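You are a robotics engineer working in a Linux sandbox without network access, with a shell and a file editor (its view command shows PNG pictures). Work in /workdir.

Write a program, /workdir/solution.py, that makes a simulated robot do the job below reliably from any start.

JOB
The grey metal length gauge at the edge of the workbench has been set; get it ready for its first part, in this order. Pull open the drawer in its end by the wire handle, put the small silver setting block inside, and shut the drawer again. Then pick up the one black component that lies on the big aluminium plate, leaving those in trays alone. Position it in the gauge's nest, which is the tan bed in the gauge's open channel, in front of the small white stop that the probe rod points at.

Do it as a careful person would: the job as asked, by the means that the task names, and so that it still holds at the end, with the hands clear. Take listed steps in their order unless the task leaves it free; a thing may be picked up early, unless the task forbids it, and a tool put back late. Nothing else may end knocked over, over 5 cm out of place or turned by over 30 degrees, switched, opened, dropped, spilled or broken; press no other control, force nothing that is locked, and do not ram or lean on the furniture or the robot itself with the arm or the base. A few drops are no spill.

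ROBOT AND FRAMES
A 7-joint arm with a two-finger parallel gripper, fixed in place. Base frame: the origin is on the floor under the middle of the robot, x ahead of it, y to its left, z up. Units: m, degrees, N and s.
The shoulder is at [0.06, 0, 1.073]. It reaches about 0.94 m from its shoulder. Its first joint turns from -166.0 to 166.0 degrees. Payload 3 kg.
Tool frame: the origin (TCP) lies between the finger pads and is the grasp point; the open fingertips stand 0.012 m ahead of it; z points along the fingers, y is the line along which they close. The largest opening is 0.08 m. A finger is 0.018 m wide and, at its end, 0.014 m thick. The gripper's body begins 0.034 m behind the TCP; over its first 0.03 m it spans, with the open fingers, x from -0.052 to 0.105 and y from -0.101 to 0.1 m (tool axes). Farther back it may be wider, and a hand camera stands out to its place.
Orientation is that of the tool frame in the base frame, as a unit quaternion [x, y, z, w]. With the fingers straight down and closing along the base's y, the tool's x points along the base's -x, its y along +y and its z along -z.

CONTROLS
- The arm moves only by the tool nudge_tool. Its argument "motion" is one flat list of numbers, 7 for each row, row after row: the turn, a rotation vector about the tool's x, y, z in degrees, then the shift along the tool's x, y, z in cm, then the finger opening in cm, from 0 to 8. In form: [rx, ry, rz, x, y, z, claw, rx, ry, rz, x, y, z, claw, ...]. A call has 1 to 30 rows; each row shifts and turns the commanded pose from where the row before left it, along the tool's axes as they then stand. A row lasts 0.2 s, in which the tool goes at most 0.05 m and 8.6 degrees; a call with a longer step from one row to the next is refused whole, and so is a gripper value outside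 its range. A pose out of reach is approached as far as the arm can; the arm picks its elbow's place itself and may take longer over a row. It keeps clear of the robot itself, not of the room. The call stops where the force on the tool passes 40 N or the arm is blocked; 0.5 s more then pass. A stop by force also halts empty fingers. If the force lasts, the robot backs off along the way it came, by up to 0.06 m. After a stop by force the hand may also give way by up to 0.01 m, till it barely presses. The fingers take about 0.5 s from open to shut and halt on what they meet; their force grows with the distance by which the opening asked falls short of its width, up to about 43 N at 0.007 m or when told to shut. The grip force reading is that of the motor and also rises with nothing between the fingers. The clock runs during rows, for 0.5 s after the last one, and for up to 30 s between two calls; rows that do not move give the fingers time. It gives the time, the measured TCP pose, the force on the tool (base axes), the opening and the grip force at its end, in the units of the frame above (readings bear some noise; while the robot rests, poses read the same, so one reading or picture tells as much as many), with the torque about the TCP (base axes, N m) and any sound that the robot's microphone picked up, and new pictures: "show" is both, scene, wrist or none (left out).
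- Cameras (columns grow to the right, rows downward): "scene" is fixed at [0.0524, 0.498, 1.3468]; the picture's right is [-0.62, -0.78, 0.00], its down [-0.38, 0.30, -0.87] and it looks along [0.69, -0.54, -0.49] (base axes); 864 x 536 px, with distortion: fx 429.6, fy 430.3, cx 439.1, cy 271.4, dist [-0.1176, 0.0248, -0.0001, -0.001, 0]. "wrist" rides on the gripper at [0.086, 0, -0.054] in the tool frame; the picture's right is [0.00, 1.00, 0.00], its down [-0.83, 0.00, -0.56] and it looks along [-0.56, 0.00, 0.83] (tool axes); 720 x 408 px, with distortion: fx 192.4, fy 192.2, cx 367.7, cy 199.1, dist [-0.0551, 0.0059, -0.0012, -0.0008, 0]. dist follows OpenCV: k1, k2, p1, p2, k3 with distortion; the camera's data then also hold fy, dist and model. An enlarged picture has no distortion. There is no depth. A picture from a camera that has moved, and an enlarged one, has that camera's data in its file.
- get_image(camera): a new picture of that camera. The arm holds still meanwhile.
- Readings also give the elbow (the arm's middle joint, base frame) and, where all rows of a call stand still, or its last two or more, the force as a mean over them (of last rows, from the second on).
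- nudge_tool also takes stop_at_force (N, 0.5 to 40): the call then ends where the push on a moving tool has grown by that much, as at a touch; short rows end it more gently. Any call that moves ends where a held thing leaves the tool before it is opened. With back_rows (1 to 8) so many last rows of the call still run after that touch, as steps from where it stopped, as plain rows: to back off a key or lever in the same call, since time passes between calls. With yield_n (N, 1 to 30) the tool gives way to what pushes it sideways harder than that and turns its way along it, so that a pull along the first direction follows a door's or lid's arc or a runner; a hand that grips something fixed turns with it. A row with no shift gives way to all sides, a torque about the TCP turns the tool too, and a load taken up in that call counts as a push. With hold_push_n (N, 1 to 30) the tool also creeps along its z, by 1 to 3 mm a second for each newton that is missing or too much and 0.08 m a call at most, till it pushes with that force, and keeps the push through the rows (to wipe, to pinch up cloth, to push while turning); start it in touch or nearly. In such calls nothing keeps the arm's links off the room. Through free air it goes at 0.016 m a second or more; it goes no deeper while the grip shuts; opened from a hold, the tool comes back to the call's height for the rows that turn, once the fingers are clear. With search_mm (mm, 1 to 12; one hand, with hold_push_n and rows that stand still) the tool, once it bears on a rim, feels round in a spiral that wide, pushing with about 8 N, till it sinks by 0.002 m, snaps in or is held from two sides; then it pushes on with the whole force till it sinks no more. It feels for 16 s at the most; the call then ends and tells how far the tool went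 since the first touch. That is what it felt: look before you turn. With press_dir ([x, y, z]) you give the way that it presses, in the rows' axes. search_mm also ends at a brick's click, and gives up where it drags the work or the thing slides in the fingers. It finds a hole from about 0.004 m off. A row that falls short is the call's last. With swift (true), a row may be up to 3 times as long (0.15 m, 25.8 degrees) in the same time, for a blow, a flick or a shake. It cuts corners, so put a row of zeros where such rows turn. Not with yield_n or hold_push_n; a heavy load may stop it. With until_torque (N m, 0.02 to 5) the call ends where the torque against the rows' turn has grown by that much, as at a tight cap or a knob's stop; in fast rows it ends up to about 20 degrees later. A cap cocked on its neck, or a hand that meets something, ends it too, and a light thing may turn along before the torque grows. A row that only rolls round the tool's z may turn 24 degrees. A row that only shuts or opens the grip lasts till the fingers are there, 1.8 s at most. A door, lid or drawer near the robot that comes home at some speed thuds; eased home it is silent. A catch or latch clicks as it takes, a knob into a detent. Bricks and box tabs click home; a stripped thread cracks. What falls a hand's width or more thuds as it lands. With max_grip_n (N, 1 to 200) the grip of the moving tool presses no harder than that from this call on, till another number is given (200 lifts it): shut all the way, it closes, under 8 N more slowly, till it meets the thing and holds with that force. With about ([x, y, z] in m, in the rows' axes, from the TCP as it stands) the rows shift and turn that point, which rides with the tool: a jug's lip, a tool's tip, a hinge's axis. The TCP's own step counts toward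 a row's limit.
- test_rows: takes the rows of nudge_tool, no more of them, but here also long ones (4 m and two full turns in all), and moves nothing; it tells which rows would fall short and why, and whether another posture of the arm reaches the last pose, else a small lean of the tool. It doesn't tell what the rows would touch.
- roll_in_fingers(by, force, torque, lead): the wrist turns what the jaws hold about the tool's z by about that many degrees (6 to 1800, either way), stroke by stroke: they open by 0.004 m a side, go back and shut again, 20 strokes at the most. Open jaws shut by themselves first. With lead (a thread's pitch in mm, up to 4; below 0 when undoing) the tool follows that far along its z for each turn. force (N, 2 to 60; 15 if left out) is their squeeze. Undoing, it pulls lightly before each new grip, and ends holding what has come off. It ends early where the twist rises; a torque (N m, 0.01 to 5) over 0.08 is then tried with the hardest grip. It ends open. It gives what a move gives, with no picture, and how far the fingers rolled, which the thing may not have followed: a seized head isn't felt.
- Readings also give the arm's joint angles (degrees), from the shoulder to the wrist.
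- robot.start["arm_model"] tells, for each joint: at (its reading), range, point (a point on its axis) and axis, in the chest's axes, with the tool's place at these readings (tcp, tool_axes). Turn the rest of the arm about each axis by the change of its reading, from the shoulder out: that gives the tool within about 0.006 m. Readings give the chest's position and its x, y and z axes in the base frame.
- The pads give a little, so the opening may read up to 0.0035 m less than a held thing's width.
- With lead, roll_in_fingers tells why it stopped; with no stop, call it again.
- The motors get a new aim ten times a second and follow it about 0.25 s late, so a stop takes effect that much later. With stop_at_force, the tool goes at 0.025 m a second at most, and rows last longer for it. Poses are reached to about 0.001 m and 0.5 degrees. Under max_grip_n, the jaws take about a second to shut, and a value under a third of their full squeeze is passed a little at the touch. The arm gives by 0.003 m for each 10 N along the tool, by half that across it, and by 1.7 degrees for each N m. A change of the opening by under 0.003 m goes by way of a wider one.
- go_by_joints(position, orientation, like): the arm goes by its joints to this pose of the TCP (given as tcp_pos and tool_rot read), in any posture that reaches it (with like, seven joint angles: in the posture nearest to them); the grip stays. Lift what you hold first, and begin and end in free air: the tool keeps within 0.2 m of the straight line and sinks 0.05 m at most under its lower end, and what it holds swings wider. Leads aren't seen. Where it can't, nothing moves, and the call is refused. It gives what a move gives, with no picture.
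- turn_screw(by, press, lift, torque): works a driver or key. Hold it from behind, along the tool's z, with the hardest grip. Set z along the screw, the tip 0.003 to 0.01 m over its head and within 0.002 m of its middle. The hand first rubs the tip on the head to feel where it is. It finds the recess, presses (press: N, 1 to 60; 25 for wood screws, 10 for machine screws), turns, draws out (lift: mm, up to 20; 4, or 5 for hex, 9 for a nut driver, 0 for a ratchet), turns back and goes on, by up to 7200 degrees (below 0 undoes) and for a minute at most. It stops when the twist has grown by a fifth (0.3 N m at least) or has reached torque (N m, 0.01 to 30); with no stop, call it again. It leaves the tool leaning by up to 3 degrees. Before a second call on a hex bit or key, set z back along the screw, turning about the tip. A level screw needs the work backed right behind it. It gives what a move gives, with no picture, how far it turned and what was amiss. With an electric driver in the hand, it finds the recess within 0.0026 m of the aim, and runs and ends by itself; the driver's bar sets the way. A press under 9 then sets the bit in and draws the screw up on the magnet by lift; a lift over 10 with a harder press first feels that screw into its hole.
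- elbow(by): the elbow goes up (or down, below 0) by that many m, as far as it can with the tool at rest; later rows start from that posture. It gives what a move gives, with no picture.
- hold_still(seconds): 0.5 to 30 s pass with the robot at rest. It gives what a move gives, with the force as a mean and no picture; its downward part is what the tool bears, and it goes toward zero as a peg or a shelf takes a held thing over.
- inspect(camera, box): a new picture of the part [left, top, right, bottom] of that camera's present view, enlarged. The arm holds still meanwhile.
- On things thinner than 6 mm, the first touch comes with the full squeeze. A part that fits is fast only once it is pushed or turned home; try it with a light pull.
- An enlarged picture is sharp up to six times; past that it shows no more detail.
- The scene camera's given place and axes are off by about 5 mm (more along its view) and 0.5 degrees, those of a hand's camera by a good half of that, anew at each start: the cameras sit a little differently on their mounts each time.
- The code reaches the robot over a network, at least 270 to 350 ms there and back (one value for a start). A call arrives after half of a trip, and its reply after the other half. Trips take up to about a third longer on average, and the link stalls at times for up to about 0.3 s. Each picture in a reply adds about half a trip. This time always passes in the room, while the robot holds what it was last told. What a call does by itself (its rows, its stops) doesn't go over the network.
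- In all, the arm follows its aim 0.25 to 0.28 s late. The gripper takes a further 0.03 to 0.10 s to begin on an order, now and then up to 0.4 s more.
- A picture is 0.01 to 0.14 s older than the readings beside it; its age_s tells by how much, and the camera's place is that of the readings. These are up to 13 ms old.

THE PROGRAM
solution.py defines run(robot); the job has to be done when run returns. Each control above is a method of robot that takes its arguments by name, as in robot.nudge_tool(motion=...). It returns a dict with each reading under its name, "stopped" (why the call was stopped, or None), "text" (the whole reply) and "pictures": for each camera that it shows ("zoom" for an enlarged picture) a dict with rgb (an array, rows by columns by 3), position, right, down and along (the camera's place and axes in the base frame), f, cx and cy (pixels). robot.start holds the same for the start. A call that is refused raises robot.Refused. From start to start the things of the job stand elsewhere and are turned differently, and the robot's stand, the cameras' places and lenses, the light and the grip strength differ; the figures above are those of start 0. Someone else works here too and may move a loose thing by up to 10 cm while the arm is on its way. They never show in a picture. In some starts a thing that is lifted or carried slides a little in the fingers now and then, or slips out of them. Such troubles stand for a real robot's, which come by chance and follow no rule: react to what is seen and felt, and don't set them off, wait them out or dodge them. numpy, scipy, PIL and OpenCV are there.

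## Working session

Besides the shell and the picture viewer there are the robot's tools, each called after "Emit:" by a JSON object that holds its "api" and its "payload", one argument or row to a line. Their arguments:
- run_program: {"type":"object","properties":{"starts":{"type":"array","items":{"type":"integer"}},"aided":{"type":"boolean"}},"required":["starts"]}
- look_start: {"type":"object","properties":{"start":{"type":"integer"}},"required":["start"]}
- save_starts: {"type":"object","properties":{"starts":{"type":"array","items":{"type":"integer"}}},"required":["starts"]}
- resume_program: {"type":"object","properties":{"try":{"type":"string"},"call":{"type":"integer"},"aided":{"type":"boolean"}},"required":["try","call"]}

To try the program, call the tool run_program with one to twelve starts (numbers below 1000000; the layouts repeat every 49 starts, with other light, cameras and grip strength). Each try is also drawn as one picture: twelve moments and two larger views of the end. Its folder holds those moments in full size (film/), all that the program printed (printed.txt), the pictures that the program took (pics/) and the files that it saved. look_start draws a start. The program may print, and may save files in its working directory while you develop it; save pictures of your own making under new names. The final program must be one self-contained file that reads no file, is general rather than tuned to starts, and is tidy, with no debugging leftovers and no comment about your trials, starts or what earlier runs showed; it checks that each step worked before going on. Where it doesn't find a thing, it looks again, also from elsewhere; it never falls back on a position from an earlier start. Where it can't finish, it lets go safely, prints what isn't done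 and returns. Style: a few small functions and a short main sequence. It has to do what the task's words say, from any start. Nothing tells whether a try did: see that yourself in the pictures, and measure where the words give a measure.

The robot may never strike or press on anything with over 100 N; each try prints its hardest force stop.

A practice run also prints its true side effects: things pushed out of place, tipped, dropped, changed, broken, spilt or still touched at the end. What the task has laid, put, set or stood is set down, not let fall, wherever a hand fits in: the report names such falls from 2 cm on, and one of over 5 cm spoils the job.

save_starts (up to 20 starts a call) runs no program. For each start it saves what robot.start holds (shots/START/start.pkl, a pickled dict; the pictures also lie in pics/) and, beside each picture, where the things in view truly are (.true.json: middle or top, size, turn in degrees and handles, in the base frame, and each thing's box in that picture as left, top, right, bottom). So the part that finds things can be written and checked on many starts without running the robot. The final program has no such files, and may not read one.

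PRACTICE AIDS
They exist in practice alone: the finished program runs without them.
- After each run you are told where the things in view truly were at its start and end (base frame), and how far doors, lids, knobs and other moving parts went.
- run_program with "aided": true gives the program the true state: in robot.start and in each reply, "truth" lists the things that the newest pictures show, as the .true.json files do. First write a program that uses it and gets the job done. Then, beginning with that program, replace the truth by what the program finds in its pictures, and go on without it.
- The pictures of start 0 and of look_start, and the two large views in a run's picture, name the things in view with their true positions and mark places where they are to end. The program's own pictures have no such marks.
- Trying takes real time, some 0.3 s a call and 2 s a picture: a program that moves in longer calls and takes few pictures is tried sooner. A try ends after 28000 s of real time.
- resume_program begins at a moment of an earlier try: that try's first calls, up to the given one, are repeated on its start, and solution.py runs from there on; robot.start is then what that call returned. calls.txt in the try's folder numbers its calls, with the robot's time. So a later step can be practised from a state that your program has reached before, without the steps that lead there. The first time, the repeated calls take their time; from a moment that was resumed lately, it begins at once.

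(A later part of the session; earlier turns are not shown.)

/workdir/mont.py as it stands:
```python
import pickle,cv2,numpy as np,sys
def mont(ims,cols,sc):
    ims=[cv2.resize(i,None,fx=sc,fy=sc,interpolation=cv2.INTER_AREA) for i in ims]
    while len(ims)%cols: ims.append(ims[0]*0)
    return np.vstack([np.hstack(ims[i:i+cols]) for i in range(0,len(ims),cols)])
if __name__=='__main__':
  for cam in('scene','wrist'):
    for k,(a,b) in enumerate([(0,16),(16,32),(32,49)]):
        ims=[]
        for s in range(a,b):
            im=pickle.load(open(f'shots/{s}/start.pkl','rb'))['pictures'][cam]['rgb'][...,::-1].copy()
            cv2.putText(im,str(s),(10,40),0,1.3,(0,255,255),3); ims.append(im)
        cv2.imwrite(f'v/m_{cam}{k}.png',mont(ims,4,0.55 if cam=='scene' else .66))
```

View /workdir/v/tray37.png

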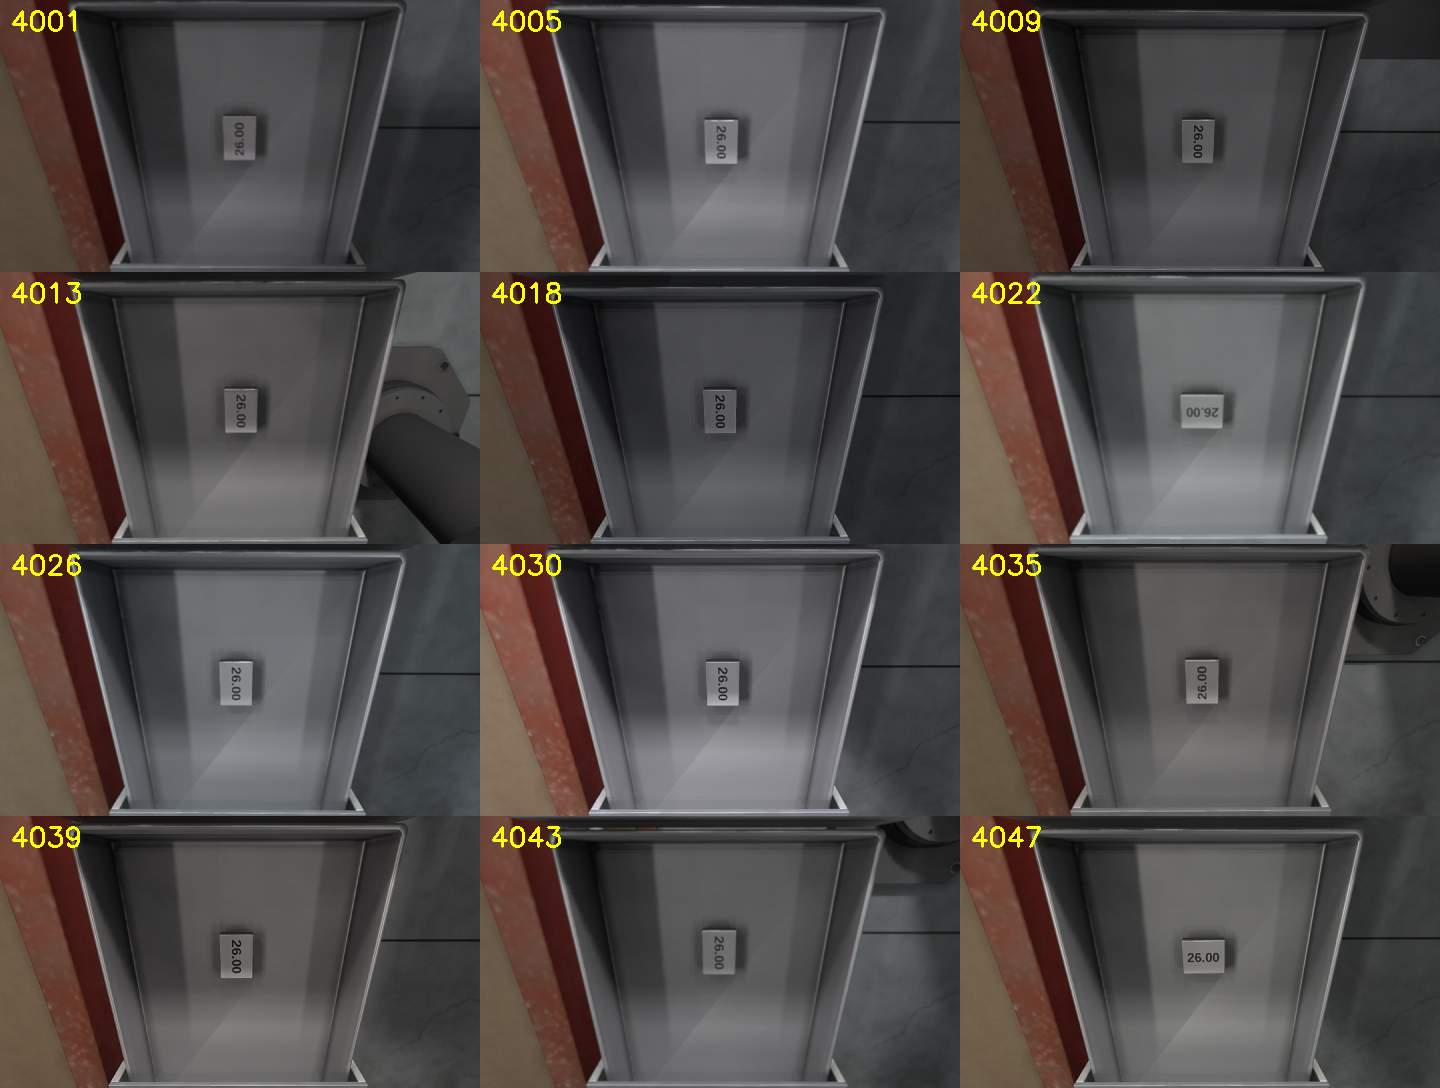

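View /workdir/v/nest37.png

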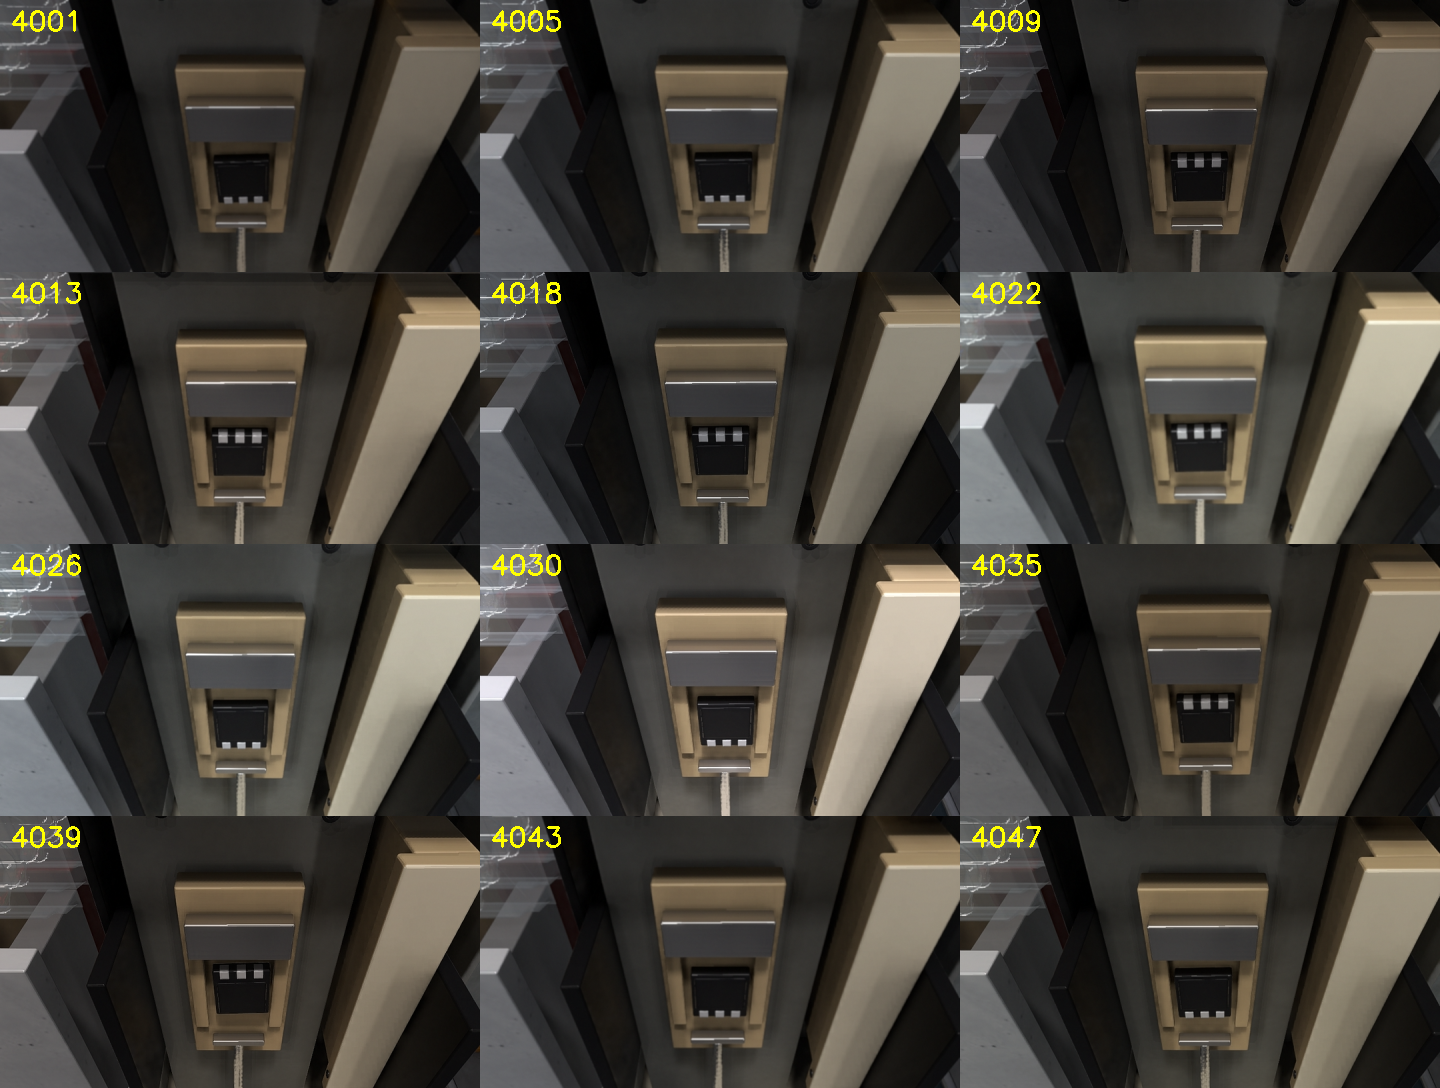

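View /workdir/v/extra37.png

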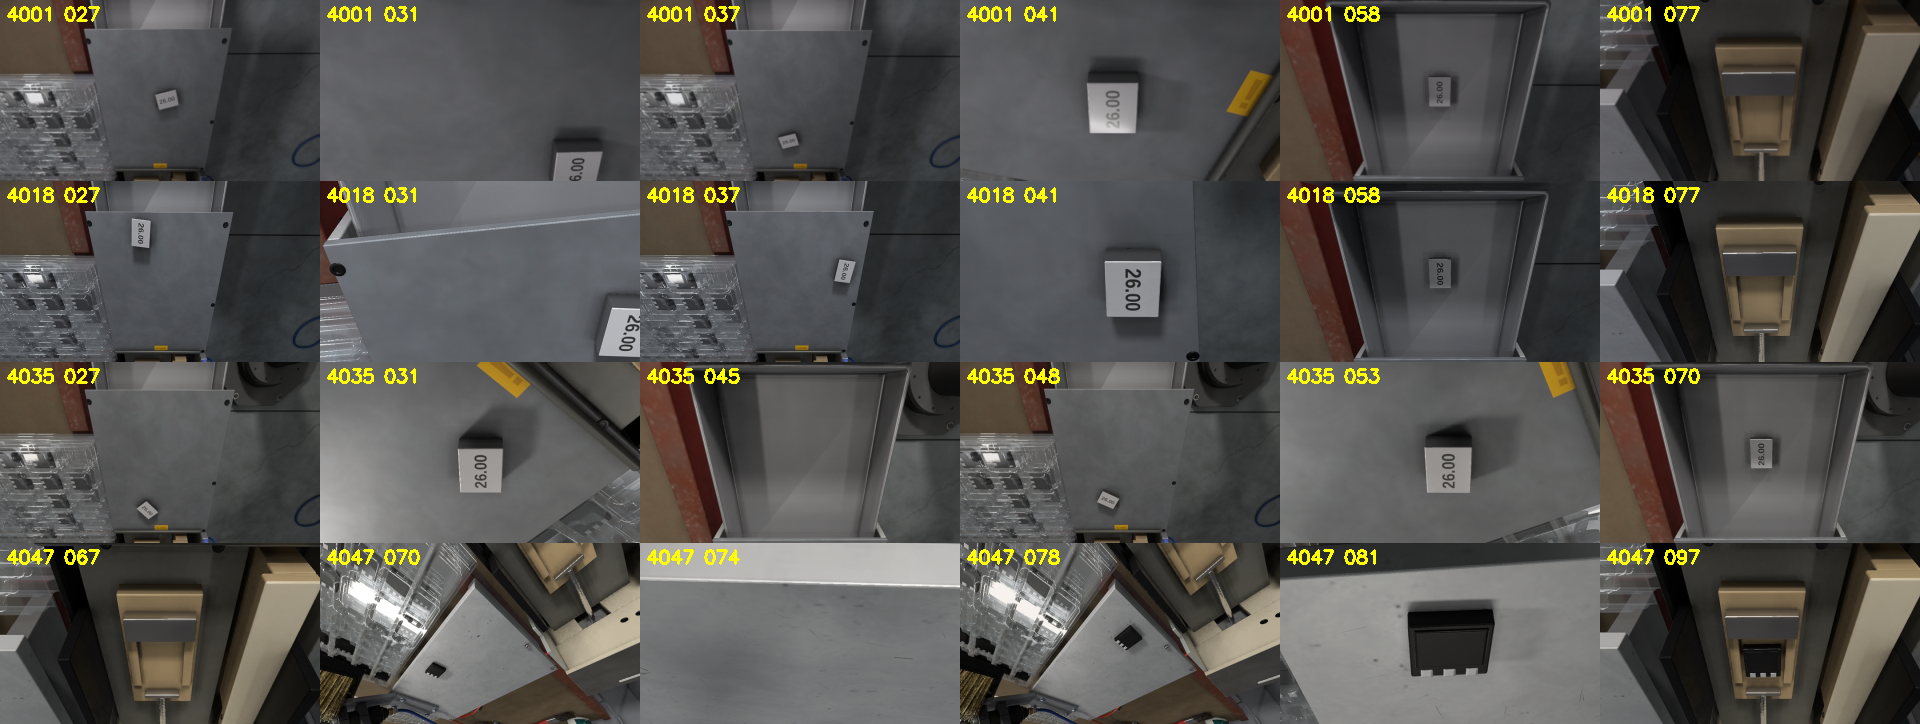

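```bash
cd /workdir && python3 - <<'E'
import cv2,glob,numpy as np
from mont import mont
F={4001:80,4018:80,4022:70,4030:70,4035:91,4043:70}
rows=[]
for s,n in F.items():
    fs=[f for f in sorted(glob.glob(f'runs/037_start{s}/pics/*_zoom.png')) if int(f[-12:-9])>=n]
    r=[]
    for f in fs[:7]:
        im=cv2.resize(cv2.imread(f),(280,159),interpolation=cv2.INTER_AREA); cv2.putText(im,f'{s} {f[-12:-9]}',(6,20),0,.6,(0,255,255),2); r.append(im)
    while len(r)<7: r.append(r[0]*0)
    rows+=r
cv2.imwrite('v/extra37b.png',mont(rows,7,1))
E
for s in 4001 4018 4022 4030 4035 4043; do echo == $s; tail -n 46 runs/037_start$s/calls.txt | awk '{d=$2-p; p=$2; if (NR>1) printf "%s%.1f ", ($4=="inspect"?"|I":""), d}'; echo; done
```

```text
== 4001
1.2 1.0 5.9 5.7 2.0 1.0 1.8 5.0 1.5 |I0.3 1.6 2.3 |I0.3 4.0 1.5 |I0.4 2.9 4.0 1.0 1.6 5.8 3.4 1.7 1.0 1.3 1.2 4.8 |I0.3 4.6 1.3 |I0.3 2.0 3.7 1.0 1.6 2.7 3.1 1.6 1.2 1.2 1.4 1.5 1.6 |I0.3 2.4 
== 4018
1.2 1.0 5.8 6.0 2.2 1.0 1.8 4.9 1.4 |I0.4 1.6 2.2 |I0.3 4.0 1.2 |I0.3 2.7 4.0 1.0 2.1 3.4 3.0 1.6 1.1 1.2 1.2 2.0 |I0.3 4.5 1.2 |I0.3 2.0 3.5 1.1 1.8 2.6 3.7 1.7 1.0 1.4 1.4 1.4 1.5 |I0.3 2.2 
== 4022
1.0 5.8 5.6 2.3 1.1 1.8 4.8 1.4 |I0.3 1.6 2.3 |I0.3 4.5 1.2 |I0.3 2.1 3.6 1.3 1.2 4.3 1.0 1.9 5.6 2.9 1.6 1.2 1.4 1.4 1.2 1.4 |I0.3 2.3 1.9 1.5 |I0.3 1.9 3.8 1.0 1.1 1.2 1.4 1.9 1.4 |I0.4 2.4 
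== 4030
1.2 2.1 2.2 2.1 7.6 1.5 1.8 |I0.4 5.2 7.6 1.3 2.1 1.5 |I0.3 2.8 3.5 1.0 2.0 3.5 2.8 1.7 1.0 2.0 1.3 2.4 5.9 2.6 |I0.4 4.6 2.1 |I0.4 2.2 3.8 1.1 2.0 2.8 3.3 1.5 1.1 1.2 1.5 1.3 1.4 |I0.4 2.4 
== 4035
5.9 5.7 2.4 1.1 1.8 4.8 1.5 |I0.4 1.7 2.2 |I0.4 3.9 5.4 2.1 1.5 |I0.3 2.8 4.0 1.2 1.6 3.2 3.3 1.6 1.3 1.2 1.4 4.7 |I0.4 5.6 1.3 |I0.3 2.3 3.9 1.0 1.7 3.5 3.5 1.6 1.1 1.3 1.4 1.5 1.4 |I0.4 2.5 
== 4043
1.2 1.1 5.9 5.6 2.5 1.0 1.8 4.9 1.5 |I0.3 1.6 2.4 |I0.3 4.4 1.2 |I0.3 2.8 3.8 1.0 1.6 3.9 3.3 1.6 1.1 1.2 1.2 2.0 |I0.3 4.5 1.4 |I0.3 2.0 3.7 1.0 1.6 2.7 3.4 1.6 1.0 1.2 1.4 1.5 1.4 |I0.3 2.3 
```

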